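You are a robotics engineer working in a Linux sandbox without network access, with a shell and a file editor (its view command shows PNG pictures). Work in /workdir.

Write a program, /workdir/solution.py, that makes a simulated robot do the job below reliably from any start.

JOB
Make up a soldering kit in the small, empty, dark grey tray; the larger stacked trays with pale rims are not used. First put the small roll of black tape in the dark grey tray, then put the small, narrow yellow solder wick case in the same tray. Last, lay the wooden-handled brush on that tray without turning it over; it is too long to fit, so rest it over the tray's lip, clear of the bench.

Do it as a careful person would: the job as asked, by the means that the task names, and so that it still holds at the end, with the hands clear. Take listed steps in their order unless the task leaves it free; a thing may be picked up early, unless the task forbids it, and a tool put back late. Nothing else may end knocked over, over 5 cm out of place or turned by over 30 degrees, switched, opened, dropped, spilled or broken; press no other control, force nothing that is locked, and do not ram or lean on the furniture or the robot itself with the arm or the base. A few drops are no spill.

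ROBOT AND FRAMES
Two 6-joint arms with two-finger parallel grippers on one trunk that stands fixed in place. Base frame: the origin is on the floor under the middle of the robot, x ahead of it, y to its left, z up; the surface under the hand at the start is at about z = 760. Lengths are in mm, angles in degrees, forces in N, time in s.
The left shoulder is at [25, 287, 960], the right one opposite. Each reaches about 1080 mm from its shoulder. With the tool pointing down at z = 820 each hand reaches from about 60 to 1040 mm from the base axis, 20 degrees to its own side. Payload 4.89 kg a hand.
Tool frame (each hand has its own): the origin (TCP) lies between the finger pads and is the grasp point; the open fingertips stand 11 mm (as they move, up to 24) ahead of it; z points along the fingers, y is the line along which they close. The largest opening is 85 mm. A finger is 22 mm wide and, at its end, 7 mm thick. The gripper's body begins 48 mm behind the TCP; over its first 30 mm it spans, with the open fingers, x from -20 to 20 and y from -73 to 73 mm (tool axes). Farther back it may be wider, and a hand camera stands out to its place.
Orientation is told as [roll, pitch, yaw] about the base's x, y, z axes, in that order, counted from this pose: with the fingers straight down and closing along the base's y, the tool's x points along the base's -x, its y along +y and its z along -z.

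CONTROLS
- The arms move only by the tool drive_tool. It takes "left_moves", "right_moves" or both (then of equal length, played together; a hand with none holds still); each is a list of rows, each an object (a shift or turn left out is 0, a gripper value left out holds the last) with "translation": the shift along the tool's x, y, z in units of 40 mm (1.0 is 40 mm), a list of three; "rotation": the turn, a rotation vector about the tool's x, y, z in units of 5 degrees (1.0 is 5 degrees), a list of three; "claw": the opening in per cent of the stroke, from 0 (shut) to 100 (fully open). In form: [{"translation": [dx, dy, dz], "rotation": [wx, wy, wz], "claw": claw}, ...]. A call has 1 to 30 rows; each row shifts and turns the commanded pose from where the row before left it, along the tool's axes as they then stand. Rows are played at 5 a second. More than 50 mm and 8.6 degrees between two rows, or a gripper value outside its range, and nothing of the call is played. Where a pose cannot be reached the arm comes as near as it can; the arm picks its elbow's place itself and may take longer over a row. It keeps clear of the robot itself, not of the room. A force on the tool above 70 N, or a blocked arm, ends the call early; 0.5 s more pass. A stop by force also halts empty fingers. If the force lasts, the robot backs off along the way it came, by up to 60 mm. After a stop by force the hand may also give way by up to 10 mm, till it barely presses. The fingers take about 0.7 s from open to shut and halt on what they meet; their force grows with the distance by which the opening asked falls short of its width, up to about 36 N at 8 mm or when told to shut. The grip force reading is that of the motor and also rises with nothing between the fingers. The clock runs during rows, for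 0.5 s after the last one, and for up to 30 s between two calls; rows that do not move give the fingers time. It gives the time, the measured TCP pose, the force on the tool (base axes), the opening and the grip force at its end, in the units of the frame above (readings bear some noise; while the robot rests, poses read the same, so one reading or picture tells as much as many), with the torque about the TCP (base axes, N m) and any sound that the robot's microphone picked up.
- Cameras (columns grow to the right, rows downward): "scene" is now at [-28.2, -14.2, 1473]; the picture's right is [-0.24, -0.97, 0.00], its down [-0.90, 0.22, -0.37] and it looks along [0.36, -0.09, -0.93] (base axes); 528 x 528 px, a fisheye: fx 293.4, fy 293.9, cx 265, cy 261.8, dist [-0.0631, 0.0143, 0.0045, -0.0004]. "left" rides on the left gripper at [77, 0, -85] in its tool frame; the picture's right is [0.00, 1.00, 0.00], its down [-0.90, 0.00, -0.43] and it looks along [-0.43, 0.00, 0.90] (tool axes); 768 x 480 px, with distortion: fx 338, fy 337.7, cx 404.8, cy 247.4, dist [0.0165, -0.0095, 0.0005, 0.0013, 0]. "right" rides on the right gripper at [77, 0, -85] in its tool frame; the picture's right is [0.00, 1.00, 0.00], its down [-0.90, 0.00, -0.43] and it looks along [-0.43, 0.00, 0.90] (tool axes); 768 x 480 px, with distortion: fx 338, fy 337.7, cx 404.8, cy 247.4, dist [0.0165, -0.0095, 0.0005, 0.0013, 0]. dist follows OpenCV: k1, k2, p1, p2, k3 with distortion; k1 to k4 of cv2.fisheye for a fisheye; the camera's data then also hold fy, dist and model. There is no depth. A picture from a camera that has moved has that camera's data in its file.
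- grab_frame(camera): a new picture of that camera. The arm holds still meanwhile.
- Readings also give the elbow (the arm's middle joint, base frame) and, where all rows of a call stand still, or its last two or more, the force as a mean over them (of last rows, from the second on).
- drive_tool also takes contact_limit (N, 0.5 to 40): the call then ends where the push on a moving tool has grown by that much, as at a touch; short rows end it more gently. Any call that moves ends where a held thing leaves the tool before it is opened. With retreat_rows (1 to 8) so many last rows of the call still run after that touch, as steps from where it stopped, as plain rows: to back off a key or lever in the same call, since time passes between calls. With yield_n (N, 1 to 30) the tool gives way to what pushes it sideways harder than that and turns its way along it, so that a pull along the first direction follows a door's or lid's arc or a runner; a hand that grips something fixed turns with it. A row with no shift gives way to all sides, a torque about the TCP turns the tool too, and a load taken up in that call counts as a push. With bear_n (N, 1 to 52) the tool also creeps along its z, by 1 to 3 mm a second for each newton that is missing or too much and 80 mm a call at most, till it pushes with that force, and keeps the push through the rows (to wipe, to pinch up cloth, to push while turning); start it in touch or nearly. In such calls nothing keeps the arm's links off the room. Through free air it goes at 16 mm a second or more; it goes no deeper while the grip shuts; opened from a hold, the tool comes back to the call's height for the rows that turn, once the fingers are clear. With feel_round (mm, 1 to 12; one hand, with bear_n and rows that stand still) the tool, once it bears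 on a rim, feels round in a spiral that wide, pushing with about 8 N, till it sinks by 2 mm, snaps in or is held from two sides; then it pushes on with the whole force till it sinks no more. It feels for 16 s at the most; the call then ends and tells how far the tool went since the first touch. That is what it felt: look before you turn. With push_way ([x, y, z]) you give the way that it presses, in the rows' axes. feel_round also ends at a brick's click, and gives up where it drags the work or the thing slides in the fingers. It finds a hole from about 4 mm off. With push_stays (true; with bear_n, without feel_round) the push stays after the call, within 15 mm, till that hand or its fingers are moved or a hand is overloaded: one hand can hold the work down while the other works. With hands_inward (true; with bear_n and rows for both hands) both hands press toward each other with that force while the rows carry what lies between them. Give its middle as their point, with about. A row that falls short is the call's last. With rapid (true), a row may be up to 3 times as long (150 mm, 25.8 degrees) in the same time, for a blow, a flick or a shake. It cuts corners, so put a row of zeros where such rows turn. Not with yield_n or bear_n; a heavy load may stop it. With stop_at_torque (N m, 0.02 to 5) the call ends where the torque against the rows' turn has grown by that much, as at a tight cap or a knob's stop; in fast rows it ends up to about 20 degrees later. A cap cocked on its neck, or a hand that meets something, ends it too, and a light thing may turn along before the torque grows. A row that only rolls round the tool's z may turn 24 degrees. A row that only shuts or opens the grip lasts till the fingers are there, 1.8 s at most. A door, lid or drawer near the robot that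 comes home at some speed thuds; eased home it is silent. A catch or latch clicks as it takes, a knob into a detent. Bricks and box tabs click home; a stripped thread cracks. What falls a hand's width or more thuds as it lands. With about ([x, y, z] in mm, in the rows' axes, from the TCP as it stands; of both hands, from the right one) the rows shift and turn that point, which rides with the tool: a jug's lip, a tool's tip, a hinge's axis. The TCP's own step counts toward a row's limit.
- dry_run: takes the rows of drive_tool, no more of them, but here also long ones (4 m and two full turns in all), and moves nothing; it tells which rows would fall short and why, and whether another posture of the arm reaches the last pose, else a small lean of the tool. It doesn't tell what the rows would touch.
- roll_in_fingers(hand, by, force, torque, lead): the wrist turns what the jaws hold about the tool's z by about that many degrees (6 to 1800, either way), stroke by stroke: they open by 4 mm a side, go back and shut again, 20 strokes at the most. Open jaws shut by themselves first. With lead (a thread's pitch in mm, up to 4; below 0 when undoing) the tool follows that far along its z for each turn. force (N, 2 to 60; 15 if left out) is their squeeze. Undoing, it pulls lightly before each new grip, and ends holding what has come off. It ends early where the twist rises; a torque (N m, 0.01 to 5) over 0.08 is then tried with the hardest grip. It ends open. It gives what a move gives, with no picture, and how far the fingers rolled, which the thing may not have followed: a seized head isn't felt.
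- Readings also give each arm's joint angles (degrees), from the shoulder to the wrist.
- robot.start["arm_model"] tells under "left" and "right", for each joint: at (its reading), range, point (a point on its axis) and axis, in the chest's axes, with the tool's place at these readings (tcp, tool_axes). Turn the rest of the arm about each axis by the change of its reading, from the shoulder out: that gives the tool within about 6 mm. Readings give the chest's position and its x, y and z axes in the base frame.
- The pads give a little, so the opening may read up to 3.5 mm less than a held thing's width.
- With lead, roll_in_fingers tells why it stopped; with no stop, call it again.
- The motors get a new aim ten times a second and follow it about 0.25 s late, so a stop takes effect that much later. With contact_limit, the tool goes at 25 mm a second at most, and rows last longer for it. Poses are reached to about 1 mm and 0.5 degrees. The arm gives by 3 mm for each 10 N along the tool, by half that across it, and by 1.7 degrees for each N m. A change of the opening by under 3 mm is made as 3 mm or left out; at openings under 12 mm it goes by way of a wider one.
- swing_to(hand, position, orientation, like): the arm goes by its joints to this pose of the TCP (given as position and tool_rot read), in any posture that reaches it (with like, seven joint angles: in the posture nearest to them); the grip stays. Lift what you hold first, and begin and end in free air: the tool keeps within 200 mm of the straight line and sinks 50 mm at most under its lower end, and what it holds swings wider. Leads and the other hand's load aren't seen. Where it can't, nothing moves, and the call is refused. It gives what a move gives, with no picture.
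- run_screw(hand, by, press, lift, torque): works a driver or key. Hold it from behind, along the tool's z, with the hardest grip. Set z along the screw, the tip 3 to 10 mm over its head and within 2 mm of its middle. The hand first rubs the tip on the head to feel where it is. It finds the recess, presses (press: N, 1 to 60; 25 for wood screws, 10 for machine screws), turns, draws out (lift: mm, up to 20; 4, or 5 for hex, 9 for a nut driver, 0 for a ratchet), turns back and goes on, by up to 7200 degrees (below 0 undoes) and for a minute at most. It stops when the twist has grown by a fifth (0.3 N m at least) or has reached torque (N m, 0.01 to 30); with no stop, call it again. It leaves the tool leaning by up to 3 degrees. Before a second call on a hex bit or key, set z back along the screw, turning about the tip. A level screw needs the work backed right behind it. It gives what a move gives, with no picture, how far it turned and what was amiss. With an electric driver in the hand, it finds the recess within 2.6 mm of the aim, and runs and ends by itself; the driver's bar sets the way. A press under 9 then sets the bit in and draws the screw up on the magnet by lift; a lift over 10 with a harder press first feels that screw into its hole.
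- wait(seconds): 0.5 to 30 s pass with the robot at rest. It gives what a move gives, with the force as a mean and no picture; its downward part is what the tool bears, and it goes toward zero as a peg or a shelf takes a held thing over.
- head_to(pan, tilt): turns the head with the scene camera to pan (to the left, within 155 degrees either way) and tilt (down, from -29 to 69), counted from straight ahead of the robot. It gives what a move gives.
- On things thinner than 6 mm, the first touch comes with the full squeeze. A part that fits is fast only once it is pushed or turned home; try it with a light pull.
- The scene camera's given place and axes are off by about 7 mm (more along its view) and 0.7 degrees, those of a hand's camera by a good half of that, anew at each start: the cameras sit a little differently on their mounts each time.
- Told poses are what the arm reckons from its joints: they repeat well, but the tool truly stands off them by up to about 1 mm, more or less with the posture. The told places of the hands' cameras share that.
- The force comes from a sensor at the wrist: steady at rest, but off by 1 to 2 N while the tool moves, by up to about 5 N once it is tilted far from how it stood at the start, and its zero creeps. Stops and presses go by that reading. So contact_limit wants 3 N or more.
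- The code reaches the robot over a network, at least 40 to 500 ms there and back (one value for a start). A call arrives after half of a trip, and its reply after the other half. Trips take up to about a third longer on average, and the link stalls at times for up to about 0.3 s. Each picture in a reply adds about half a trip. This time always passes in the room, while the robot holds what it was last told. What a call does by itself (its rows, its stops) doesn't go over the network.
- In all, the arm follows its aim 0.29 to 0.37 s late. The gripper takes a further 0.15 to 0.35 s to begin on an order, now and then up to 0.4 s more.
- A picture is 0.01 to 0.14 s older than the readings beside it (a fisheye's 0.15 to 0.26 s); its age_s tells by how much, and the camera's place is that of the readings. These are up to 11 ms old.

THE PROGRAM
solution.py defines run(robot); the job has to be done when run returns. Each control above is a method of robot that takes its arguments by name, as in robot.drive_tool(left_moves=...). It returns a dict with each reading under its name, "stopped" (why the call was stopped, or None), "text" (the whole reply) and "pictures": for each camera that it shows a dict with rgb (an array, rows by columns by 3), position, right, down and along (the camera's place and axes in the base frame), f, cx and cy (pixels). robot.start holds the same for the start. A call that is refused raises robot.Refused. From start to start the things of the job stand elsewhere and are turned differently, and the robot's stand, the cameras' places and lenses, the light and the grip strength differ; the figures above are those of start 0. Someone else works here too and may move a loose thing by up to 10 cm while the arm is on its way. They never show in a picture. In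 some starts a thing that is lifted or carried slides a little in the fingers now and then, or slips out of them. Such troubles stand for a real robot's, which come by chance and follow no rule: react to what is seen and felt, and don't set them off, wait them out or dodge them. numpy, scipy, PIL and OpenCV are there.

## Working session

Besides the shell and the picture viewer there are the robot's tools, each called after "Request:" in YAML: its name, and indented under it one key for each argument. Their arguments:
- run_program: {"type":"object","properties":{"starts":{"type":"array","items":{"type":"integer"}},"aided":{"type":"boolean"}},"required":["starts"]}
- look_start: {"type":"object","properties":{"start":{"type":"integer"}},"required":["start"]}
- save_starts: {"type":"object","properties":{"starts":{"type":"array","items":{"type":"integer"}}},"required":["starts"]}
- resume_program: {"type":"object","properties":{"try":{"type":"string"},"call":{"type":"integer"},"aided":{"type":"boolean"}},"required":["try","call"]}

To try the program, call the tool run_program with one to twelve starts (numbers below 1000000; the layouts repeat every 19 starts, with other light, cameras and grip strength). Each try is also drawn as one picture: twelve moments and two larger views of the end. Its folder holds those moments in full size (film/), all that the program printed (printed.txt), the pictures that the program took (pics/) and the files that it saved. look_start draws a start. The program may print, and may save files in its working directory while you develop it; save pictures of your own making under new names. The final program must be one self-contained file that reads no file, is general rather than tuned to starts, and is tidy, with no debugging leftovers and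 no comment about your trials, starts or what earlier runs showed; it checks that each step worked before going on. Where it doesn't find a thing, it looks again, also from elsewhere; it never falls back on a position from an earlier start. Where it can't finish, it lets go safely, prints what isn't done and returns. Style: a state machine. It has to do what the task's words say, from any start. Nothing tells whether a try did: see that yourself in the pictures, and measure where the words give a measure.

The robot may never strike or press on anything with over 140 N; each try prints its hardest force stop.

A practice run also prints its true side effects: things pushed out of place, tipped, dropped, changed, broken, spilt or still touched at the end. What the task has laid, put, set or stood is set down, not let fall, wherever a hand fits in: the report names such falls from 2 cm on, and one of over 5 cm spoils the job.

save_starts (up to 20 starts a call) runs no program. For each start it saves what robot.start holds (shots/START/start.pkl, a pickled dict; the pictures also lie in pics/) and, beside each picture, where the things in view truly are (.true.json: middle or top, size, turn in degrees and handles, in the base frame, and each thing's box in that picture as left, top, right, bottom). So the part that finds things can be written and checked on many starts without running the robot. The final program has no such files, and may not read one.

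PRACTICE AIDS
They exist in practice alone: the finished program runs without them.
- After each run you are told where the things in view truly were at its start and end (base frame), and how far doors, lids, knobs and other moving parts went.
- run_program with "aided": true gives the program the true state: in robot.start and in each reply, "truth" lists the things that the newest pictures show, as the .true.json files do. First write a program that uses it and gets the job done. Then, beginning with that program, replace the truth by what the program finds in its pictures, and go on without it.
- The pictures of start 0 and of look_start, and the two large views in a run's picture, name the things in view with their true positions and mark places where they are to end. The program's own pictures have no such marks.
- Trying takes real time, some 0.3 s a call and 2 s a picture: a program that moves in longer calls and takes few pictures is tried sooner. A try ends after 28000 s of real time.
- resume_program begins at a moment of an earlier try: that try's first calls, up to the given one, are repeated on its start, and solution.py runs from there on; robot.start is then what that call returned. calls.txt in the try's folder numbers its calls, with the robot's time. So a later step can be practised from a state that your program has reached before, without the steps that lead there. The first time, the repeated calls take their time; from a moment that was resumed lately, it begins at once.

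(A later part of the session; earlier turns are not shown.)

```bash
cd /workdir; ls; ls dev runs; cat dev/vision.py
```

```text
dev
pics
runs
shots
solution.py
start0
dev:
data.py
ev1.py
ev2.py
ev2r.py
geo.py
m0.png
m1.png
m2.png
meas.py
mont.py
rows.pkl
tab.py
vision.py
z.png

runs:
002_start0
003_start10
003_start12
003_start16
003_start19
003_start3
003_start6
003_start7
003_start8
import itertools
from dataclasses import dataclass

import cv2
import numpy as np
from scipy.spatial.transform import Rotation

BENCH_Z = 760.0
FULL_GAP = 85.0
FINGERS_DOWN = np.diag([-1.0, 1.0, -1.0])


# ---------------------------------------------------------------- geometry

def wrap(angle, period=360.0):
    return (angle + period / 2) % period - period / 2


def turn(points, angle):
    """Turn points (..., 2) about the origin by an angle, or an array of angles, in degrees."""
    points = np.asarray(points, float)
    cos, sin = np.cos(np.radians(angle)), np.sin(np.radians(angle))
    x, y = points[..., 0], points[..., 1]
    return np.stack([cos * x - sin * y, sin * x + cos * y], -1)


def tool_axes(rpy):
    return Rotation.from_euler("xyz", rpy, degrees=True).as_matrix() @ FINGERS_DOWN


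def tip_reach(gap):
    """How far the fingertips stand ahead of the TCP at this opening."""
    return float(np.interp(gap, [0, 20, 30, 42, 55, 70, 85], [23.5, 23.6, 23.2, 21.8, 19.5, 15.8, 10.4]))


def grid(*axes):
    return np.array(list(itertools.product(*axes)), float)


@dataclass
class Spot:
    """A place and a heading on the bench, with how well a picture bears them out."""
    xy: np.ndarray
    yaw: float
    match: float = 1.0
    seen: float = 1.0

    def to_base(self, local):
        return self.xy + turn(local, self.yaw)

    def to_local(self, xy):
        return turn(np.asarray(xy) - self.xy, -self.yaw)

    def distance(self, other):
        return float(np.linalg.norm(self.xy - other.xy))


class Outline:
    """A thing's patches as seen from above, the heights of its side, and how it stands out from its ground."""

    def __init__(self, patches, heights, shade, contrast, period):
        self.patches = [np.array(patch, float) for patch in patches]
        self.heights, self.shade, self.contrast, self.period = heights, shade, contrast, period
        self.corners = np.vstack(self.patches)
        self.length, self.width = np.ptp(self.corners, axis=0)
        points, normals = [], []
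        for patch in self.patches:
            for start, end in zip(patch, np.roll(patch, -1, 0)):
                length = np.linalg.norm(end - start)
                count = int(np.ceil(1.3 * np.sqrt(length)))
                points += [start + (end - start) * (i + 1) / (count + 1) for i in range(count)]
                normals += [turn(end - start, -90) / length] * count
        self.points, self.normals = np.array(points), np.array(normals)
        self.sides = np.round(np.arctan2(self.normals[:, 1], self.normals[:, 0]) / (np.pi / 2)).astype(int) % 4


def box(length, width):
    return np.array([[1, -1], [1, 1], [-1, 1], [-1, -1]]) * [length / 2, width / 2]


def disc(diameter):
    return turn([diameter / 2, 0], np.arange(0, 360, 22.5))


def mirrored(*profile):
    return [(x, -y) for x, y in profile] + list(reversed(profile))


TRAY = Outline([box(130, 90)], (0, 16), "dark", 0.5, 180)
TAPE = Outline([disc(35.5)], (0, 16), "dark", 0.25, 0)
CASE = Outline([box(48, 10)], (0, 8), "unblue", 0.2, 180)
CASE_ON_DARK = Outline([box(46, 9)], (8, 8), "red", 0.25, 180)
BRUSH = Outline([mirrored((-77, 3.5), (-70, 8.3), (-60, 9), (7, 7.3)), mirrored((54, 9.5), (76, 11.5))],
                (6, 6), "yellow", 0.15, 360)


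# ------------------------------------------------------------------ vision

def read_at(image, xy):
    """Bilinear samples of an image at points (rows, columns, 2); NaN outside it."""
    xy = xy.astype(np.float32)
    return cv2.remap(image, xy[..., 0], xy[..., 1], cv2.INTER_LINEAR, borderValue=(np.nan,) * 4)


class Camera:
    """A hand camera: its lens, and its mount in the tool frame as checked against the fingertips."""

    def __init__(self, picture, position, rpy):
        tool = tool_axes(rpy)
        self.lens = picture
        self.axes = self.axes_of(picture) @ tool
        self.told_place = tool.T @ (np.asarray(picture["position"]) - position)
        self.shift = np.zeros(3)
        self.checked = False

    @staticmethod
    def axes_of(picture):
        return np.array([picture["right"], picture["down"], picture["along"]], float)

    def pixels(self, rays):
        """Pixels of rays given in the camera's axes."""
        depth = np.maximum(rays[..., 2], 1e-3)
        x, y = (np.clip(rays[..., i] / depth, -1.8, 1.8) for i in (0, 1))
        k1, k2, p1, p2, k3 = self.lens["dist"]
        r2 = x * x + y * y
        radial = 1 + r2 * (k1 + r2 * (k2 + r2 * k3))
        u = x * radial + 2 * p1 * x * y + p2 * (r2 + 2 * x * x)
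        v = y * radial + 2 * p2 * x * y + p1 * (r2 + 2 * y * y)
        return np.stack([u * self.lens["f"] + self.lens["cx"], v * self.lens["fy"] + self.lens["cy"]], -1)

    def tool_pixels(self, points, shift):
        return self.pixels((points - self.told_place - shift) @ self.axes.T)

    def check_mount(self, pictures, gap):
        """Find the camera's shift on its mount that lays the finger pads' edges on those in the pictures."""
        greys = [picture["rgb"].mean(2) for picture in pictures]
        grey = np.max([g / np.percentile(g, 75) for g in greys], axis=0).clip(0, 1)
        grey = cv2.GaussianBlur(grey.astype(np.float32), (0, 0), 1.0)
        inner, tip = gap / 2, tip_reach(gap)
        edges = [((10.3, inner + 1, tip - 0.8), (10.3, inner + 6, tip - 0.8), (0.6, 0, 0.8)),
                 ((11, inner + 7.4, tip - 3), (11, inner + 7.4, tip - 10), (0, 1, 0)),
                 ((8, inner, tip), (-7, inner, tip), (0, -1, 0)),
                 ((-11, inner, tip - 4), (-11, inner, tip - 20), (0, -1, 0))]
        points = np.concatenate([np.linspace(a, b, 8) * [1, side, 1] for side in (1, -1) for a, b, _ in edges])
        normals = np.repeat([np.multiply(n, [1, side, 1]) for side in (1, -1) for _, _, n in edges], 8, axis=0)
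        shift = np.zeros(3)
        for step, count in ((1.0, 12), (0.5, 3), (0.2, 3)):
            span = step * np.arange(-count, count + 1)
            shifts = (shift + grid(span, span, span))[:, None]
            reach = max(step, 0.6) * normals
            steps = (read_at(grey, self.tool_pixels(points + reach, shifts))
                     - read_at(grey, self.tool_pixels(points - reach, shifts)))
            best = np.argmax(np.nan_to_num(steps).mean(1))
            shift = shifts[best, 0]
        self.quality = np.mean(steps[best] > 0.15), steps[best].mean()
        if np.mean(steps[best] > 0.15) > 0.8:
            self.shift, self.checked = shift, True

    def gripper_mask(self, shape, gap):
        """The pixels that the gripper covers at this opening."""
        inner, tip = gap / 2, tip_reach(gap)
        pad = grid((-12, 12), (inner - 0.7, inner + 8.5), (tip + 1, tip - 39))
        back = grid((-9, 9), (inner + 14,), (tip - 10,)), grid((-14, 14), (inner + 22,), (tip - 40,))
        links = grid((-20, 20), (inner - 2, inner + 32), (tip - 40,)), grid((-20, 20), (inner / 2, 78), (-45,))
        mask = np.zeros(shape, np.uint8)
        for side in (1, -1):
            for part in (np.vstack([pad, *back]), np.vstack(links)):
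                corners = self.tool_pixels(part * [1, side, 1], self.shift).astype(np.int32)
                cv2.fillConvexPoly(mask, cv2.convexHull(corners), 1)
        mask[-8:] = 1
        return mask > 0


class View:
    """One picture of a hand camera, with the gripper blanked out."""

    def __init__(self, camera, picture, gap):
        self.camera = camera
        self.axes = camera.axes_of(picture)
        self.origin = np.asarray(picture["position"]) + self.axes.T @ camera.axes @ camera.shift
        self.rgb = picture["rgb"].astype(np.float32)
        self.rgb[camera.gripper_mask(self.rgb.shape[:2], gap)] = np.nan

    def plan(self, middle, half, level=BENCH_Z, ground=None):
        return Plan(self, np.asarray(middle, float), half, level, ground)


class Plan:
    """A view laid flat on a level plane, at a millimetre a pixel; columns run along x, rows along y."""

    def __init__(self, view, middle, half, level, ground=None):
        self.corner = np.round(middle - half)
        self.eye, self.eye_height = view.origin[:2], view.origin[2] - level
        xs, ys = np.meshgrid(*(c + np.arange(2 * h + 1) for c, h in zip(self.corner, np.broadcast_to(half, 2))))
        rays = (np.stack([xs, ys, np.full_like(xs, level)], -1) - view.origin) @ view.axes.T
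        rgb = read_at(view.rgb, view.camera.pixels(rays.astype(np.float32)))
        self.hidden = np.isnan(rgb[..., 0])
        if ground is not None:
            self.hidden |= ~self.covered(ground, 0)
        shown = rgb[~self.hidden][::7]
        self.ground = np.percentile(shown, 70, axis=0) if len(shown) else np.full(3, 128.0)
        rgb[self.hidden] = self.ground
        self.log = np.log((cv2.GaussianBlur(rgb, (0, 0), 0.6) + 8) / (self.ground + 8)).astype(np.float32)

    def shade(self, name):
        """A map that is high on a thing and low on its ground."""
        red, green, blue = cv2.split(self.log)
        if name == "dark":
            return -(red + green + blue) / 3
        if name == "yellow":
            return (red + green) / 2 - blue
        if name == "red":
            return red
        return cv2.morphologyEx(-blue, cv2.MORPH_CLOSE, cv2.getStructuringElement(cv2.MORPH_ELLIPSE, (11, 11)))

    def cast(self, xy, height):
        """The pixels at which points at a height above the plane show."""
        scale = self.eye_height / (self.eye_height - np.asarray(height, float))
        return self.eye + (xy - self.eye) * scale[..., None] - self.corner

    def covered(self, corners, *heights):
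        """The pixels covered by a convex body with these corners at these heights."""
        mask = np.zeros(self.hidden.shape, np.uint8)
        pixels = np.vstack([self.cast(corners, height) for height in heights])
        cv2.fillConvexPoly(mask, cv2.convexHull(np.round(pixels).astype(np.int32)), 1)
        return mask > 0

    def beside_edges(self, outline, shade, poses, offsets):
        """For each pose (x, y, yaw), the shade at these distances outside each point of the outline."""
        points = poses[:, None, :2] + turn(outline.points, poses[:, 2:])
        normals = turn(outline.normals, poses[:, 2:])
        facing = np.sum(normals * (self.eye - points), -1) > 0
        pixels = self.cast(points, np.where(facing, *outline.heights))
        return [read_at(shade, pixels + offset * normals) for offset in offsets]

    def fit(self, outline, guess, shade=None):
        """Slide and turn the outline from a guess till it lies on the edges."""
        shade = self.shade(outline.shade) if shade is None else shade
        shade = np.where(self.hidden, np.float32(np.nan), shade)
        pose = np.array([*guess.xy, guess.yaw])
        for step in (np.clip(outline.width / 15, 2, 5), 1.5, 0.75, 0.3):
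            twists = np.degrees(step / (outline.length / 2)) * np.arange(-2, 3) if outline.period else [0]
            moves = grid(step * np.arange(-4, 5), step * np.arange(-3, 4), twists)
            poses = pose + np.column_stack([turn(moves[:, :2], pose[2]), moves[:, 2]])
            inner, outer = self.beside_edges(outline, shade, poses, np.array([-1, 1]) * max(step, 1.0))
            steps = np.nan_to_num(inner - outer) / outline.contrast
            pose = poses[np.argmax(np.arcsinh(steps).clip(-0.5, 2.5).mean(1))]
        inner, outer = self.beside_edges(outline, shade, pose[None], (-2, 2.5))
        steps = np.clip((inner - outer)[0] / outline.contrast, 0, 1)
        seen = ~np.isnan(steps)
        sides = [steps[seen & (outline.sides == side)] for side in range(4)]
        sides = [side.mean() for side in sides if len(side) >= 3] or [0.0]
        return Spot(pose[:2], pose[2], float(np.mean(sides) + np.min(sides)) / 2, float(seen.mean()))

    def guesses(self, outline, shade, count):
        """The places where a patch of the outline's shape stands out most."""
        if outline.width < 50:
            size = int(outline.width * 1.2 + 12) | 1
            shade = cv2.morphologyEx(shade, cv2.MORPH_TOPHAT, np.ones((size, size), np.uint8))
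        patch = np.where(self.hidden, 0, np.clip(shade / (1.5 * outline.contrast), 0, 1)).astype(np.float32)
        cell = 2 if outline.length < 100 else 3
        patch = cv2.blur(patch, (3, 3))[::cell, ::cell]
        half = int(np.hypot(outline.length, outline.width) / 2 / cell) + 6
        yaws = np.arange(0, outline.period or 1, 7.5)
        responses = []
        for yaw in yaws:
            body = np.zeros((2 * half + 1,) * 2, np.uint8)
            cv2.fillPoly(body, [np.int32((turn(p, yaw) / cell + half) * 16) for p in outline.patches], 1, shift=4)
            rim = cv2.dilate(body, np.ones((9, 9), np.uint8)) - body
            kernel = np.float32(body / body.sum() - rim / rim.sum())
            responses.append(cv2.filter2D(patch, -1, kernel, borderType=cv2.BORDER_CONSTANT))
        best, which = np.max(responses, 0), np.argmax(responses, 0)
        for _ in range(count):
            _, peak, _, (column, row) = cv2.minMaxLoc(best)
            if peak < 0.2:
                break
            cv2.circle(best, (column, row), int(outline.length / 3 / cell), 0, -1)
            shown = self.corner + cell * np.array([column, row])
            xy = self.eye + (shown - self.eye) * (1 - np.mean(outline.heights) / self.eye_height)
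            yield Spot(xy, float(yaws[which[row, column]]), peak)

    def looks(self, outline, spot):
        """The thing's darkness and yellowness against its surroundings, and the share of these that is bare."""
        pose = np.array([[*spot.xy, spot.yaw]])
        values = []
        for name in ("dark", "yellow"):
            shade = np.where(self.hidden, np.float32(np.nan), self.shade(name))
            inner, outer = (v[~np.isnan(v)] for v in self.beside_edges(outline, shade, pose, (-3, 7)))
            if not (len(inner) and len(outer)):
                return 0.0, 0.0, 0.0
            values.append((np.median(inner) - np.median(outer), outer))
        (dark, outer_dark), (yellow, outer_yellow) = values
        return dark, yellow, np.mean((np.abs(outer_dark) < 0.55) & (np.abs(outer_yellow) < 0.2))

    def search(self, outline, count=8):
        shade = self.shade(outline.shade)
        return [(g, self.fit(outline, g, shade)) for g in self.guesses(outline, shade, count)]
```

```bash
cd /workdir; cat solution.py; cat dev/data.py dev/ev2.py dev/ev2r.py dev/mont.py
```

```text
import numpy as np
from scipy.spatial.transform import Rotation as Rot
DOWN=np.diag([-1.,1,-1])
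def mat(rpy): return Rot.from_euler('xyz',rpy,degrees=True).as_matrix()@DOWN
def wrap(a,p=180.): return (a+p/2)%p-p/2
class B:
    def __init__(s,robot): s.r=robot; s.last=dict(robot.start); s.truth={}; s.log=[]; s.note(robot.start)
    def note(s,rep):
        s.last.update(rep)
        t=rep.get('truth')
        if t:
            if isinstance(t,dict): t=t.get('things',[])
            for x in t:
                if 'centre' in x: s.truth[x['name']]=x
        return rep
    def pose(s,h): return np.array(s.last[h+'_position']),np.array(s.last[h+'_tool_rot'])
    def move(s,h,p,yaw,gap=None,step=40,**kw):
        p0,r0=s.pose(h); p=np.array(p,float); r=np.array([0,0,yaw])
        n=int(max(1,np.ceil(np.linalg.norm(p-p0)/step),np.ceil(np.linalg.norm(r-r0)/8)))
        rows=[]
        for i in range(n):
            A=mat(r0+(r-r0)*i/n); Bm=mat(r0+(r-r0)*(i+1)/n)
            row={'translation':(A.T@(p-p0)/n/40).tolist(),'rotation':(Rot.from_matrix(A.T@Bm).as_rotvec(degrees=True)/5).tolist()}
            if gap is not None: row['claw']=gap/.85
            rows.append(row)
        for i in range(0,n,30):
            rep=s.note(s.r.drive_tool(**{h+'_moves':rows[i:i+30]},**kw))
            if rep['stopped']: break
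        s.show(h,f'move {np.round(p,1)} {yaw:.1f}')
        return rep
    def show(s,h,t):
        l=s.last; print(t,'->',l['time'],l[h+'_position'],l[h+'_tool_rot'],'F',l[h+'_wrist_force'],'gap',l[h+'_finger_gap'],l[h+'_grasp_force'],(l['stopped'] or '')[:75])
    def grip(s,h,gap):
        rep=s.note(s.r.drive_tool(**{h+'_moves':[{'claw':gap/.85}]})); s.show(h,f'grip {gap}'); return rep
    def pic(s,h,tag=''):
        rep=s.note(s.r.grab_frame(camera=h))
        s.log.append(dict(tag=tag,hand=h,pic=rep['pictures'][h],truth=rep['truth'],pos=s.last.get(h+'_position'),rot=s.last.get(h+'_tool_rot'),gap=s.last.get(h+'_finger_gap')))
        print('  PIC',len(s.log)-1,tag,[(n[:6],s.truth[n]['centre'],s.truth[n]['yaw'],s.truth[n]['tilt']) for n in NAMES if n in s.truth])
        return rep

import pickle
NAMES=('insulating tape roll','solder wick case','dusting brush','salvage tray')
def run(robot):
    b=B(robot); T=b.truth
    try: go(b,T)
    finally: pickle.dump(b.log,open('log.pkl','wb'))
def go(b,T):
    b.move('right',[450,-300,1100],0); b.move('left',[450,300,1100],0)
    b.pic('right','survey'); b.pic('left','survey')
    def tray():
        t=T['salvage tray']; c=np.array(t['centre'][:2]); a=wrap(t['yaw']); u=np.array([np.cos(np.radians(a)),np.sin(np.radians(a))]); return c,a,u,np.array([-u[1],u[0]])
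    def job(h,name,gap,z,slot,dz,rel):
      for attempt in range(4):
        b.move(h,[*b.pose(h)[0][:2],max(900,b.pose(h)[0][2])],b.pose(h)[1][2])
        for k in range(3):
            t=T[name]; xy=np.array(t['centre'][:2]); yaw=0 if 'tape' in name else wrap(t['yaw'])
            b.move(h,[*xy,900],yaw,gap=gap); b.pic(h,'hover')
            if np.linalg.norm(xy-T[name]['centre'][:2])>3: print('MOVED'); continue
            b.move(h,[*xy,850],yaw); b.pic(h,'near')
            if np.linalg.norm(xy-T[name]['centre'][:2])>3: print('MOVED near'); continue
            break
        b.move(h,[*xy,z+6],yaw,step=4,contact_limit=5)
        b.move(h,[*xy,z],yaw,step=1,contact_limit=3)
        b.grip(h,0)
        b.move(h,[*xy,z+65],yaw,step=15); b.pic(h,'lifted')
        if b.last[h+'_finger_gap']<4: print('LOST lift'); continue
        for k in range(3):
            c,a,u,v=tray(); dxy=c+slot[0]*u+slot[1]*v; dyaw=wrap(a+slot[2])
            b.move(h,[*dxy,z+65],dyaw,step=25); b.pic(h,'carried')
            if np.linalg.norm(c-tray()[0])>3: print('MOVED tray'); continue
            break
        if b.last[h+'_finger_gap']<4: print('LOST carry'); continue
        b.move(h,[*dxy,z+40],dyaw,step=25); b.pic(h,'preplace')
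        b.move(h,[*dxy,z+dz+5],dyaw,step=4,contact_limit=4)
        b.move(h,[*dxy,z+dz-4],dyaw,step=.7,contact_limit=3)
        b.grip(h,rel); 
        b.move(h,[*dxy,830],dyaw,step=15)
        b.move(h,[*c,920],dyaw,gap=85);b.pic(h,'check')
        return
    job('right',NAMES[0],55,784,(27,18,90),4,45)
    job('right',NAMES[1],30,784.5,(-28,18,0),4,20)
    b.move('right',[380,-400,1100],0); b.pic('right','survey')
    job('left',NAMES[2],36,785,(0,-16,0),16,28)
    b.move('left',[*tray()[0],980],0); b.pic('left','final')
import pickle,glob,json,numpy as np
N={'tape':'insulating tape roll','case':'solder wick case','brush':'dusting brush','tray':'salvage tray'}
def truth(lst):
    return {k:x for k,n in N.items() for x in lst if x['name']==n and 'centre' in x}
def logs():
    for f in sorted(glob.glob('/workdir/runs/*/log.pkl')):
        L=pickle.load(open(f,'rb'))
        for e in L: e['T']=truth(e['truth'])
        yield f.split('/')[-2],L
def shots():
    for d in sorted(glob.glob('/workdir/shots/*')):
        s=pickle.load(open(d+'/start.pkl','rb'))
        th=[]
        for c in('scene','left','right'): th+=json.load(open(f'{d}/pics/000_{c}.true.json'))['things']
        yield 'shot'+d.split('/')[-1],[dict(tag='start',hand=h,pic=s['pictures'][h],pos=s[h+'_position'],rot=s[h+'_tool_rot'],gap=s[h+'_finger_gap'],T=truth(th)) for h in('right','left')]
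import os; os.environ['OPENBLAS_NUM_THREADS']='1'
import sys,time; sys.path.insert(0,'/workdir/dev')
from data import *
from vision import *
import itertools,multiprocessing as mp
cv2.setNumThreads(1)
def work(a):
    name,L=a; rows=[]
    for h in('right','left'):
        E=[e for e in L if e['hand']==h]
        cam=Camera(E[0]['pic'],E[0]['pos'],E[0]['rot'])
        op=[e for e in E if e['gap']>84]
        cam.check_mount([e['pic'] for e in op],op[0]['gap'])
        for e in E:
            i=[x is e for x in L].index(True)
            if e['tag'] in('lifted','carried','preplace','near'): continue
            V=View(cam,e['pic'],e['gap'])
            P0=V.plan((560,e['pos'][1]),(280,420)) if e['tag'] in('survey','start') else V.plan(e['pos'][:2],170)
            jobs=[('tray',TRAY,P0,768),('tape',TAPE,P0,768),('case',CASE,P0,764),('brush',BRUSH,P0,766)]
            if e['tag'] in('check','final'):
                t=e['T']['tray']; tr=P0.fit(TRAY,Spot(np.array(t['centre'][:2]),t['yaw']))
                P1=V.plan(tr.xy,90,764,tr.to_base(box(122,82)))
                jobs+=[('tape2',TAPE,P1,772),('case2',CASE_ON_DARK,P1,768),('brush2',BRUSH,V.plan(tr.xy,140,775),781)]
            for k,o,P,z in jobs:
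                t=e['T'].get(k.strip('2'))
                hit=False
                for g,f in P.search(o):
                    d=np.linalg.norm(f.xy-t['centre'][:2]) if t else 999
                    ok=d<16 and (not o.period or abs(wrap(f.yaw-t['yaw'],o.period))<8)
                    hit|=ok
                    if ok and t['centre'][2]!=z: continue
                    rows.append(dict(name=name,i=i,tag=e['tag'],k=k,ok=ok,d=d,peak=g.match,match=f.match,seen=f.seen,xy=f.xy,yaw=f.yaw,looks=P.looks(o,f)))
                if t and not hit and t['centre'][2]==z:
                    f=P.fit(o,Spot(np.array(t['centre'][:2]),t['yaw']))
                    if f.seen>.9: rows.append(dict(name=name,i=i,tag=e['tag'],k=k,ok=None,d=0,peak=0,match=f.match,seen=f.seen,xy=f.xy,yaw=f.yaw,looks=P.looks(o,f)))
    return rows
if __name__=='__main__':
    t0=time.time()
    with mp.Pool(2) as p: rows=sum(p.imap(work,itertools.chain(logs(),shots())),[])
    pickle.dump(rows,open('/workdir/dev/rows.pkl','wb'))
    print(time.time()-t0)
import pickle,numpy as np
rows=pickle.load(open('/workdir/dev/rows.pkl','rb'))
def fmt(r): return f"{r['name'].split('_')[-1]}#{r['i']}{r['tag'][0]} m{r['match']:.2f} s{r['seen']:.2f} ({r['xy'][0]:.0f},{r['xy'][1]:.0f}) d{r['d']:.0f} L%.2f,%.2f,%.2f"%tuple(r['looks'])
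for k in('tray','tape','tape2','case','case2','brush','brush2'):
    R=[r for r in rows if r['k']==k and r['seen']>(.75 if k[-1]!='2' else .4)]
    best={}
    for r in R:
        if r['ok'] and r['match']>best.get((r['name'],r['i']),{'match':-1})['match']: best[r['name'],r['i']]=r
    tp=sorted(best.values(),key=lambda r:r['match']); Lk=np.array([r['looks'] for r in tp])
    print(k,'TP',len(tp),'minpeak %.2f'%min(r['peak'] for r in tp),Lk.min(0).round(2),Lk.max(0).round(2),*[fmt(r) for r in tp[:3]],sep=' | ')
    ms=[r for r in R if r['ok'] is None]
    print('   MISS',len(ms),*[fmt(r) for r in ms[:4]],sep=' | ')
    fp=sorted([r for r in R if r['ok'] is not None and not r['ok']],key=lambda r:-r['match'])
    print('   FP',*[fmt(r) for r in fp[:5]],sep=' | ')
import sys,glob,os
from PIL import Image,ImageDraw
def mont(files,out,cols=3,scale=.66):
    w,h=int(768*scale),int(480*scale)
    W=Image.new('RGB',(w*cols,h*((len(files)+cols-1)//cols)))
    for i,f in enumerate(files):
        im=Image.open(f).convert('RGB').resize((w,h),Image.LANCZOS)
        ImageDraw.Draw(im).text((4,4),'/'.join(f.split('/')[-3::2]),fill=(255,0,0))
        W.paste(im,(w*(i%cols),h*(i//cols)))
    W.save(out)
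if __name__=='__main__':
    d=sys.argv[1]
    fs=[glob.glob(f'{d}/pics/{int(n):03d}_*.png')[0] for n in sys.argv[2:]] or sorted(glob.glob(d+'/pics/*.png'))[3:]
    mont(fs,'/workdir/dev/z.png',cols=3 if len(fs)<19 else 4,scale=.66 if len(fs)<19 else .5)
```

```bash
cd /workdir; python dev/mont.py runs/003_start10; cut -c1-230 runs/003_start10/printed.txt | head -90
```

```text
move [ 450. -300. 1100.] 0.0 -> 2.6 [449.5, -300.1, 1099.7] [-0.3, 0.0, 0.1] F [-0.4, -0.3, 0.0] gap 85.1 0.0 
move [ 450.  300. 1100.] 0.0 -> 5.2 [450.1, 299.7, 1099.9] [-0.1, -0.1, 0.1] F [0.4, -0.4, -0.2] gap 85.1 0.1 
  PIC 0 survey [('insula', [510.0, -501.0, 768.0], -177.0, 0), ('solder', [577.0, -276.0, 764.0], 146.0, 0), ('dustin', [616.0, 17.0, 766.0], -19.0, 0), ('salvag', [439.0, -286.0, 768.0], -120.0, 0)]
  PIC 1 survey [('insula', [510.0, -501.0, 768.0], -177.0, 0), ('solder', [577.0, -276.0, 764.0], 146.0, 0), ('dustin', [616.0, 17.0, 766.0], -19.0, 0), ('salvag', [439.0, -286.0, 768.0], -120.0, 0)]
move [ 449.6 -300.1 1099.7] 0.1 -> 6.4 [449.7, -300.2, 1099.7] [-0.1, 0.1, 0.1] F [-0.2, -0.1, -0.3] gap 85.1 0.0 
move [ 510. -501.  900.] 0.0 -> 8.8 [509.6, -501.0, 900.1] [0.2, -0.1, 0.1] F [-0.4, 0.0, 0.5] gap 55.1 0.0 
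  PIC 2 hover [('insula', [510.0, -501.0, 768.0], -177.0, 0), ('solder', [577.0, -276.0, 764.0], 146.0, 0), ('dustin', [616.0, 17.0, 766.0], -19.0, 0), ('salvag', [439.0, -286.0, 768.0], -120.0, 0)]
move [ 510. -501.  850.] 0.0 -> 10.0 [510.3, -501.0, 850.0] [0.1, -0.1, 0.1] F [0.3, 0.0, 0.1] gap 55.1 0.0 
  PIC 3 near [('insula', [510.0, -501.0, 768.0], -177.0, 0), ('solder', [577.0, -276.0, 764.0], 146.0, 0), ('dustin', [616.0, 17.0, 766.0], -19.0, 0), ('salvag', [439.0, -286.0, 768.0], -120.0, 0)]
move [ 510. -501.  790.] 0.0 -> 14.2 [510.6, -501.2, 790.6] [0.1, -0.1, -0.4] F [0.6, -0.2, 0.3] gap 55.1 0.0 
move [ 510. -501.  784.] 0.0 -> 16.3 [509.9, -500.9, 783.8] [-0.4, 0.0, 0.1] F [-0.1, -0.2, 0.2] gap 55.1 0.0 
grip 0 -> 18.6 [509.9, -500.9, 783.8] [-0.4, 0.0, 0.1] F [-0.1, -0.3, -0.1] gap 34.6 21.9 
move [ 510. -501.  849.] 0.0 -> 20.3 [509.9, -501.1, 848.5] [0.2, 0.3, 0.1] F [-0.1, -0.1, -0.8] gap 34.6 21.1 
  PIC 4 lifted [('insula', [510.0, -501.0, 833.0], -178.0, 1), ('solder', [577.0, -276.0, 764.0], 146.0, 0), ('dustin', [616.0, 17.0, 766.0], -19.0, 0), ('salvag', [439.0, -286.0, 768.0], -120.0, 0)]
move [ 436.9 -253.6  849. ] -30.0 -> 23.4 [437.1, -253.2, 848.6] [0.2, -0.4, -30.2] F [0.0, -0.4, -0.6] gap 34.6 21.5 
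  PIC 5 carried [('insula', [438.0, -254.0, 833.0], 152.0, 1), ('solder', [577.0, -276.0, 764.0], 146.0, 0), ('dustin', [616.0, 17.0, 766.0], -19.0, 0), ('salvag', [439.0, -286.0, 768.0], -120.0, 0)]
move [ 436.9 -253.6  824. ] -30.0 -> 24.5 [437.6, -253.7, 824.4] [0.1, 0.1, -30.2] F [0.0, -0.2, 0.2] gap 34.6 21.5 
  PIC 6 preplace [('insula', [438.0, -254.0, 809.0], 152.0, 0), ('solder', [577.0, -276.0, 764.0], 146.0, 0), ('dustin', [616.0, 17.0, 766.0], -19.0, 0), ('salvag', [439.0, -286.0, 768.0], -120.0, 0)]
move [ 436.9 -253.6  793. ] -30.0 -> 27.0 [437.2, -253.4, 793.2] [0.0, 0.2, -29.7] F [-0.2, -0.3, 0.2] gap 34.6 21.5 
move [ 436.9 -253.6  784. ] -30.0 -> 29.8 [436.4, -253.3, 787.9] [0.0, 0.2, -29.7] F [0.4, -0.2, 0.9] gap 34.6 21.6 stopped in row 11 (right hand): the force on the tool changed by as much as
grip 45 -> 31.0 [436.3, -253.3, 787.9] [0.0, 0.2, -29.7] F [0.0, -0.2, 0.3] gap 44.8 0.0 
move [ 436.9 -253.6  830. ] -30.0 -> 32.3 [437.2, -253.7, 829.5] [-0.3, -0.1, -30.1] F [-0.3, -0.4, -0.3] gap 44.8 0.1 
move [ 439. -286.  920.] -30.0 -> 33.7 [438.2, -286.0, 920.2] [-0.1, -0.2, -30.1] F [0.2, -0.3, -0.6] gap 84.7 0.1 
  PIC 7 check [('insula', [437.0, -254.0, 772.0], 152.0, 0), ('solder', [577.0, -276.0, 764.0], 146.0, 0), ('dustin', [616.0, 17.0, 766.0], -19.0, 0), ('salvag', [439.0, -286.0, 768.0], -120.0, 0)]
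move [ 438.2 -286.   920.2] -30.1 -> 34.8 [438.5, -286.3, 920.2] [0.3, 0.0, -30.1] F [0.0, -0.1, -0.3] gap 84.7 0.1 
move [ 577. -276.  900.] -34.0 -> 36.4 [577.6, -276.1, 899.5] [-0.2, 0.1, -33.9] F [-0.1, 0.2, -0.3] gap 30.4 0.1 
  PIC 8 hover [('insula', [437.0, -254.0, 772.0], 152.0, 0), ('solder', [577.0, -276.0, 764.0], 146.0, 0), ('dustin', [616.0, 17.0, 766.0], -19.0, 0), ('salvag', [439.0, -286.0, 768.0], -120.0, 0)]
move [ 577. -276.  850.] -34.0 -> 37.7 [576.4, -275.5, 850.5] [0.0, 0.0, -33.9] F [0.0, -0.3, 0.3] gap 30.4 0.1 
  PIC 9 near [('insula', [437.0, -254.0, 772.0], 152.0, 0), ('solder', [577.0, -276.0, 764.0], 146.0, 0), ('dustin', [616.0, 17.0, 766.0], -19.0, 0), ('salvag', [439.0, -286.0, 768.0], -120.0, 0)]
move [ 577.  -276.   790.5] -34.0 -> 41.8 [576.9, -276.0, 789.3] [0.0, 0.0, -34.4] F [0.0, 0.2, 0.6] gap 30.4 0.1 
move [ 577.  -276.   784.5] -34.0 -> 43.5 [577.1, -275.9, 784.2] [0.0, 0.0, -33.9] F [-0.2, 0.3, 0.2] gap 30.4 0.0 
grip 0 -> 45.1 [577.1, -275.9, 784.3] [0.0, 0.0, -33.9] F [0.1, 0.3, 0.4] gap 10.3 21.6 
move [ 577.  -276.   849.5] -34.0 -> 46.9 [576.5, -276.0, 849.0] [0.0, 0.0, -33.9] F [0.2, -0.1, -0.5] gap 10.3 22.1 
  PIC 10 lifted [('insula', [437.0, -254.0, 772.0], 152.0, 0), ('solder', [577.0, -276.0, 829.0], 146.0, 0), ('dustin', [616.0, 17.0, 766.0], -19.0, 0), ('salvag', [439.0, -286.0, 768.0], -120.0, 0)]
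move [ 409.4 -301.2  849.5] 60.0 -> 50.2 [409.8, -300.5, 849.1] [0.1, 0.0, 59.9] F [0.5, -0.6, -0.1] gap 10.3 22.2 
  PIC 11 carried [('insula', [437.0, -254.0, 772.0], 152.0, 0), ('solder', [410.0, -301.0, 829.0], -120.0, 0), ('dustin', [616.0, 17.0, 766.0], -19.0, 0), ('salvag', [439.0, -286.0, 768.0], -120.0, 0)]
move [ 409.4 -301.2  824.5] 60.0 -> 51.3 [409.0, -301.4, 824.6] [0.0, 0.0, 59.8] F [0.0, -0.4, 0.0] gap 10.3 22.2 
  PIC 12 preplace [('insula', [437.0, -254.0, 772.0], 152.0, 0), ('solder', [409.0, -301.0, 804.0], -120.0, 0), ('dustin', [616.0, 17.0, 766.0], -19.0, 0), ('salvag', [439.0, -286.0, 768.0], -120.0, 0)]
move [ 409.4 -301.2  793.5] 60.0 -> 54.0 [409.4, -301.3, 793.0] [0.0, 0.0, 60.2] F [-0.3, -0.3, -0.1] gap 10.3 21.4 
move [ 409.4 -301.2  784.5] 60.0 -> 56.8 [409.6, -301.4, 788.2] [0.0, 0.0, 60.0] F [0.1, -0.4, 0.8] gap 10.3 21.7 stopped in row 11 (right hand): the force on the tool changed by as much as
grip 20 -> 58.1 [409.6, -301.4, 788.2] [0.0, 0.0, 60.0] F [-0.4, -0.4, 0.4] gap 20.5 0.1 
move [ 409.4 -301.2  830. ] 60.0 -> 59.5 [409.0, -301.2, 829.7] [-0.1, -0.1, 60.0] F [-0.1, -0.1, 0.0] gap 20.5 0.1 
move [ 439. -286.  920.] 60.0 -> 61.5 [439.1, -286.3, 920.7] [0.0, 0.0, 60.1] F [-0.2, -0.4, -0.4] gap 85.1 0.0 
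  PIC 13 check [('insula', [437.0, -254.0, 772.0], 152.0, 0), ('solder', [409.0, -301.0, 768.0], -120.0, 0), ('dustin', [616.0, 17.0, 766.0], -19.0, 0), ('salvag', [439.0, -286.0, 768.0], -120.0, 0)]
move [ 380. -400. 1100.] 0.0 -> 64.0 [379.4, -399.5, 1099.2] [0.2, -0.4, -0.2] F [-0.4, 0.2, -0.6] gap 85.1 0.0 
  PIC 14 survey [('insula', [437.0, -254.0, 772.0], 152.0, 0), ('solder', [409.0, -301.0, 768.0], -120.0, 0), ('dustin', [616.0, 17.0, 766.0], -19.0, 0), ('salvag', [439.0, -286.0, 768.0], -120.0, 0)]
move [ 450.3  299.6 1100. ] 0.1 -> 65.1 [450.4, 299.6, 1100.0] [0.0, 0.0, 0.1] F [0.1, -0.3, -0.5] gap 85.1 0.1 
move [616.  17. 900.] -19.0 -> 67.9 [615.1, 17.4, 899.9] [0.2, 0.0, -18.9] F [0.3, -0.2, -0.6] gap 36.5 0.1 
  PIC 15 hover [('insula', [437.0, -254.0, 772.0], 152.0, 0), ('solder', [409.0, -301.0, 768.0], -120.0, 0), ('dustin', [616.0, 17.0, 766.0], -19.0, 0), ('salvag', [439.0, -286.0, 768.0], -120.0, 0)]
move [616.  17. 850.] -19.0 -> 69.2 [616.8, 17.0, 850.2] [0.0, -0.2, -19.0] F [0.9, -0.4, -0.4] gap 36.5 0.1 
  PIC 16 near [('insula', [437.0, -254.0, 772.0], 152.0, 0), ('solder', [409.0, -301.0, 768.0], -120.0, 0), ('dustin', [616.0, 17.0, 766.0], -19.0, 0), ('salvag', [439.0, -286.0, 768.0], -120.0, 0)]
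move [616.  17. 791.] -19.0 -> 73.1 [615.2, 17.3, 791.3] [0.0, 0.3, -19.0] F [0.6, 0.2, 0.6] gap 36.5 0.0 
move [616.  17. 785.] -19.0 -> 74.7 [615.3, 17.4, 790.8] [0.0, 0.3, -19.0] F [0.6, 0.0, 0.9] gap 36.5 0.1 stopped in row 5 (left hand): the force on the tool changed by as much as w
grip 0 -> 76.6 [615.2, 17.2, 791.7] [0.1, -0.2, -19.0] F [0.5, 0.7, 2.6] gap 0.0 12.0 
move [616.  17. 850.] -19.0 -> 77.8 [615.9, 17.1, 831.2] [0.0, 0.1, -19.0] F [0.2, 0.0, -0.8] gap 0.0 16.4 stopped in row 3 (left hand): the held thing left the tool; the commanded p
  PIC 17 lifted [('insula', [437.0, -254.0, 772.0], 152.0, 0), ('solder', [409.0, -301.0, 768.0], -120.0, 0), ('dustin', [536.0, 53.0, 766.0], -24.0, 0), ('salvag', [439.0, -286.0, 768.0], -120.0, 0)]
LOST lift
move [615.9  17.1 900. ] -19.0 -> 79.2 [616.0, 17.0, 899.9] [0.0, 0.1, -19.0] F [0.2, -0.2, -0.5] gap 0.0 15.8 
move [536.  53. 900.] -24.0 -> 80.5 [536.0, 53.1, 899.7] [0.0, -0.3, -23.7] F [0.2, -0.1, -0.3] gap 36.1 0.1 
  PIC 18 hover [('insula', [437.0, -254.0, 772.0], 152.0, 0), ('solder', [409.0, -301.0, 768.0], -120.0, 0), ('dustin', [536.0, 53.0, 766.0], -24.0, 0), ('salvag', [439.0, -286.0, 768.0], -120.0, 0)]
move [536.  53. 850.] -24.0 -> 81.8 [535.9, 53.0, 850.7] [-0.1, 0.4, -24.4] F [0.5, 0.2, 0.2] gap 36.1 0.1 
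  PIC 19 near [('insula', [437.0, -254.0, 772.0], 152.0, 0), ('solder', [409.0, -301.0, 768.0], -120.0, 0), ('dustin', [536.0, 53.0, 766.0], -24.0, 0), ('salvag', [439.0, -286.0, 768.0], -120.0, 0)]
move [536.  53. 791.] -24.0 -> 85.7 [536.1, 52.9, 790.3] [0.0, -0.1, -23.8] F [-0.2, -0.1, 0.1] gap 36.1 0.1 
move [536.  53. 785.] -24.0 -> 87.7 [536.0, 53.0, 785.4] [0.0, -0.1, -23.8] F [0.3, -0.2, -0.1] gap 36.1 0.2 
grip 0 -> 89.2 [536.0, 53.1, 785.5] [0.0, 0.0, -23.8] F [0.3, 0.0, -0.1] gap 17.9 21.3 
move [536.  53. 850.] -24.0 -> 91.0 [535.6, 53.3, 849.1] [0.0, -0.1, -24.3] F [-0.1, -0.4, -0.6] gap 17.9 21.7 
  PIC 20 lifted [('insula', [437.0, -254.0, 772.0], 152.0, 0), ('solder', [409.0, -301.0, 768.0], -120.0, 0), ('dustin', [535.0, 53.0, 830.0], -24.0, 0), ('salvag', [439.0, -286.0, 768.0], -120.0, 0)]
move [ 452.9 -294.   850. ] 60.0 -> 94.9 [453.0, -294.0, 850.0] [-0.1, 0.0, 60.0] F [0.1, 0.0, -0.4] gap 17.9 21.8 
  PIC 21 carried [('insula', [437.0, -254.0, 772.0], 152.0, 0), ('solder', [409.0, -301.0, 768.0], -120.0, 0), ('dustin', [452.0, -294.0, 831.0], 60.0, 0), ('salvag', [439.0, -286.0, 768.0], -120.0, 0)]
move [ 452.9 -294.   825. ] 60.0 -> 96.2 [453.1, -293.9, 825.3] [0.0, 0.1, 59.9] F [0.8, 0.2, -0.2] gap 17.9 22.1 
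  PIC 22 preplace [('insula', [437.0, -254.0, 772.0], 152.0, 0), ('solder', [409.0, -301.0, 768.0], -120.0, 0), ('dustin', [452.0, -294.0, 806.0], 60.0, 0), ('salvag', [439.0, -286.0, 768.0], -120.0, 0)]
move [ 452.9 -294.   806. ] 60.0 -> 98.1 [453.2, -294.1, 805.8] [0.0, 0.1, 59.9] F [0.4, -0.2, -0.5] gap 17.9 21.6 
move [ 452.9 -294.   797. ] 60.0 -> 101.0 [453.3, -294.2, 800.2] [0.1, -0.1, 60.3] F [0.1, 0.0, 1.2] gap 17.9 22.0 stopped in row 12 (left hand): the force on the tool changed by as much as 
grip 28 -> 102.4 [453.3, -294.2, 800.2] [0.1, -0.1, 60.3] F [-0.2, 0.0, 0.0] gap 28.5 0.1 
move [ 452.9 -294.   830. ] 60.0 -> 103.6 [452.7, -294.1, 829.6] [0.1, -0.1, 59.8] F [0.2, 0.3, -0.8] gap 28.5 0.0 
move [ 439. -286.  920.] 60.0 -> 105.6 [438.7, -285.3, 920.2] [0.0, -0.1, 60.0] F [0.0, 0.1, -0.6] gap 85.1 0.0 
  PIC 23 check [('insula', [437.0, -254.0, 772.0], 152.0, 0), ('solder', [409.0, -302.0, 768.0], -120.0, 0), ('dustin', [453.0, -294.0, 781.0], 60.0, 1), ('salvag', [439.0, -286.0, 768.0], -120.0, 0)]
move [ 439. -286.  980.] 0.0 -> 108.1 [439.1, -286.2, 980.6] [-0.2, -0.2, 0.0] F [-0.1, 0.5, -0.6] gap 85.1 0.1 
  PIC 24 final [('insula', [437.0, -254.0, 772.0], 152.0, 0), ('solder', [409.0, -302.0, 768.0], -120.0, 0), ('dustin', [453.0, -294.0, 781.0], 60.0, 1), ('salvag', [439.0, -286.0, 768.0], -120.0, 0)]
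```

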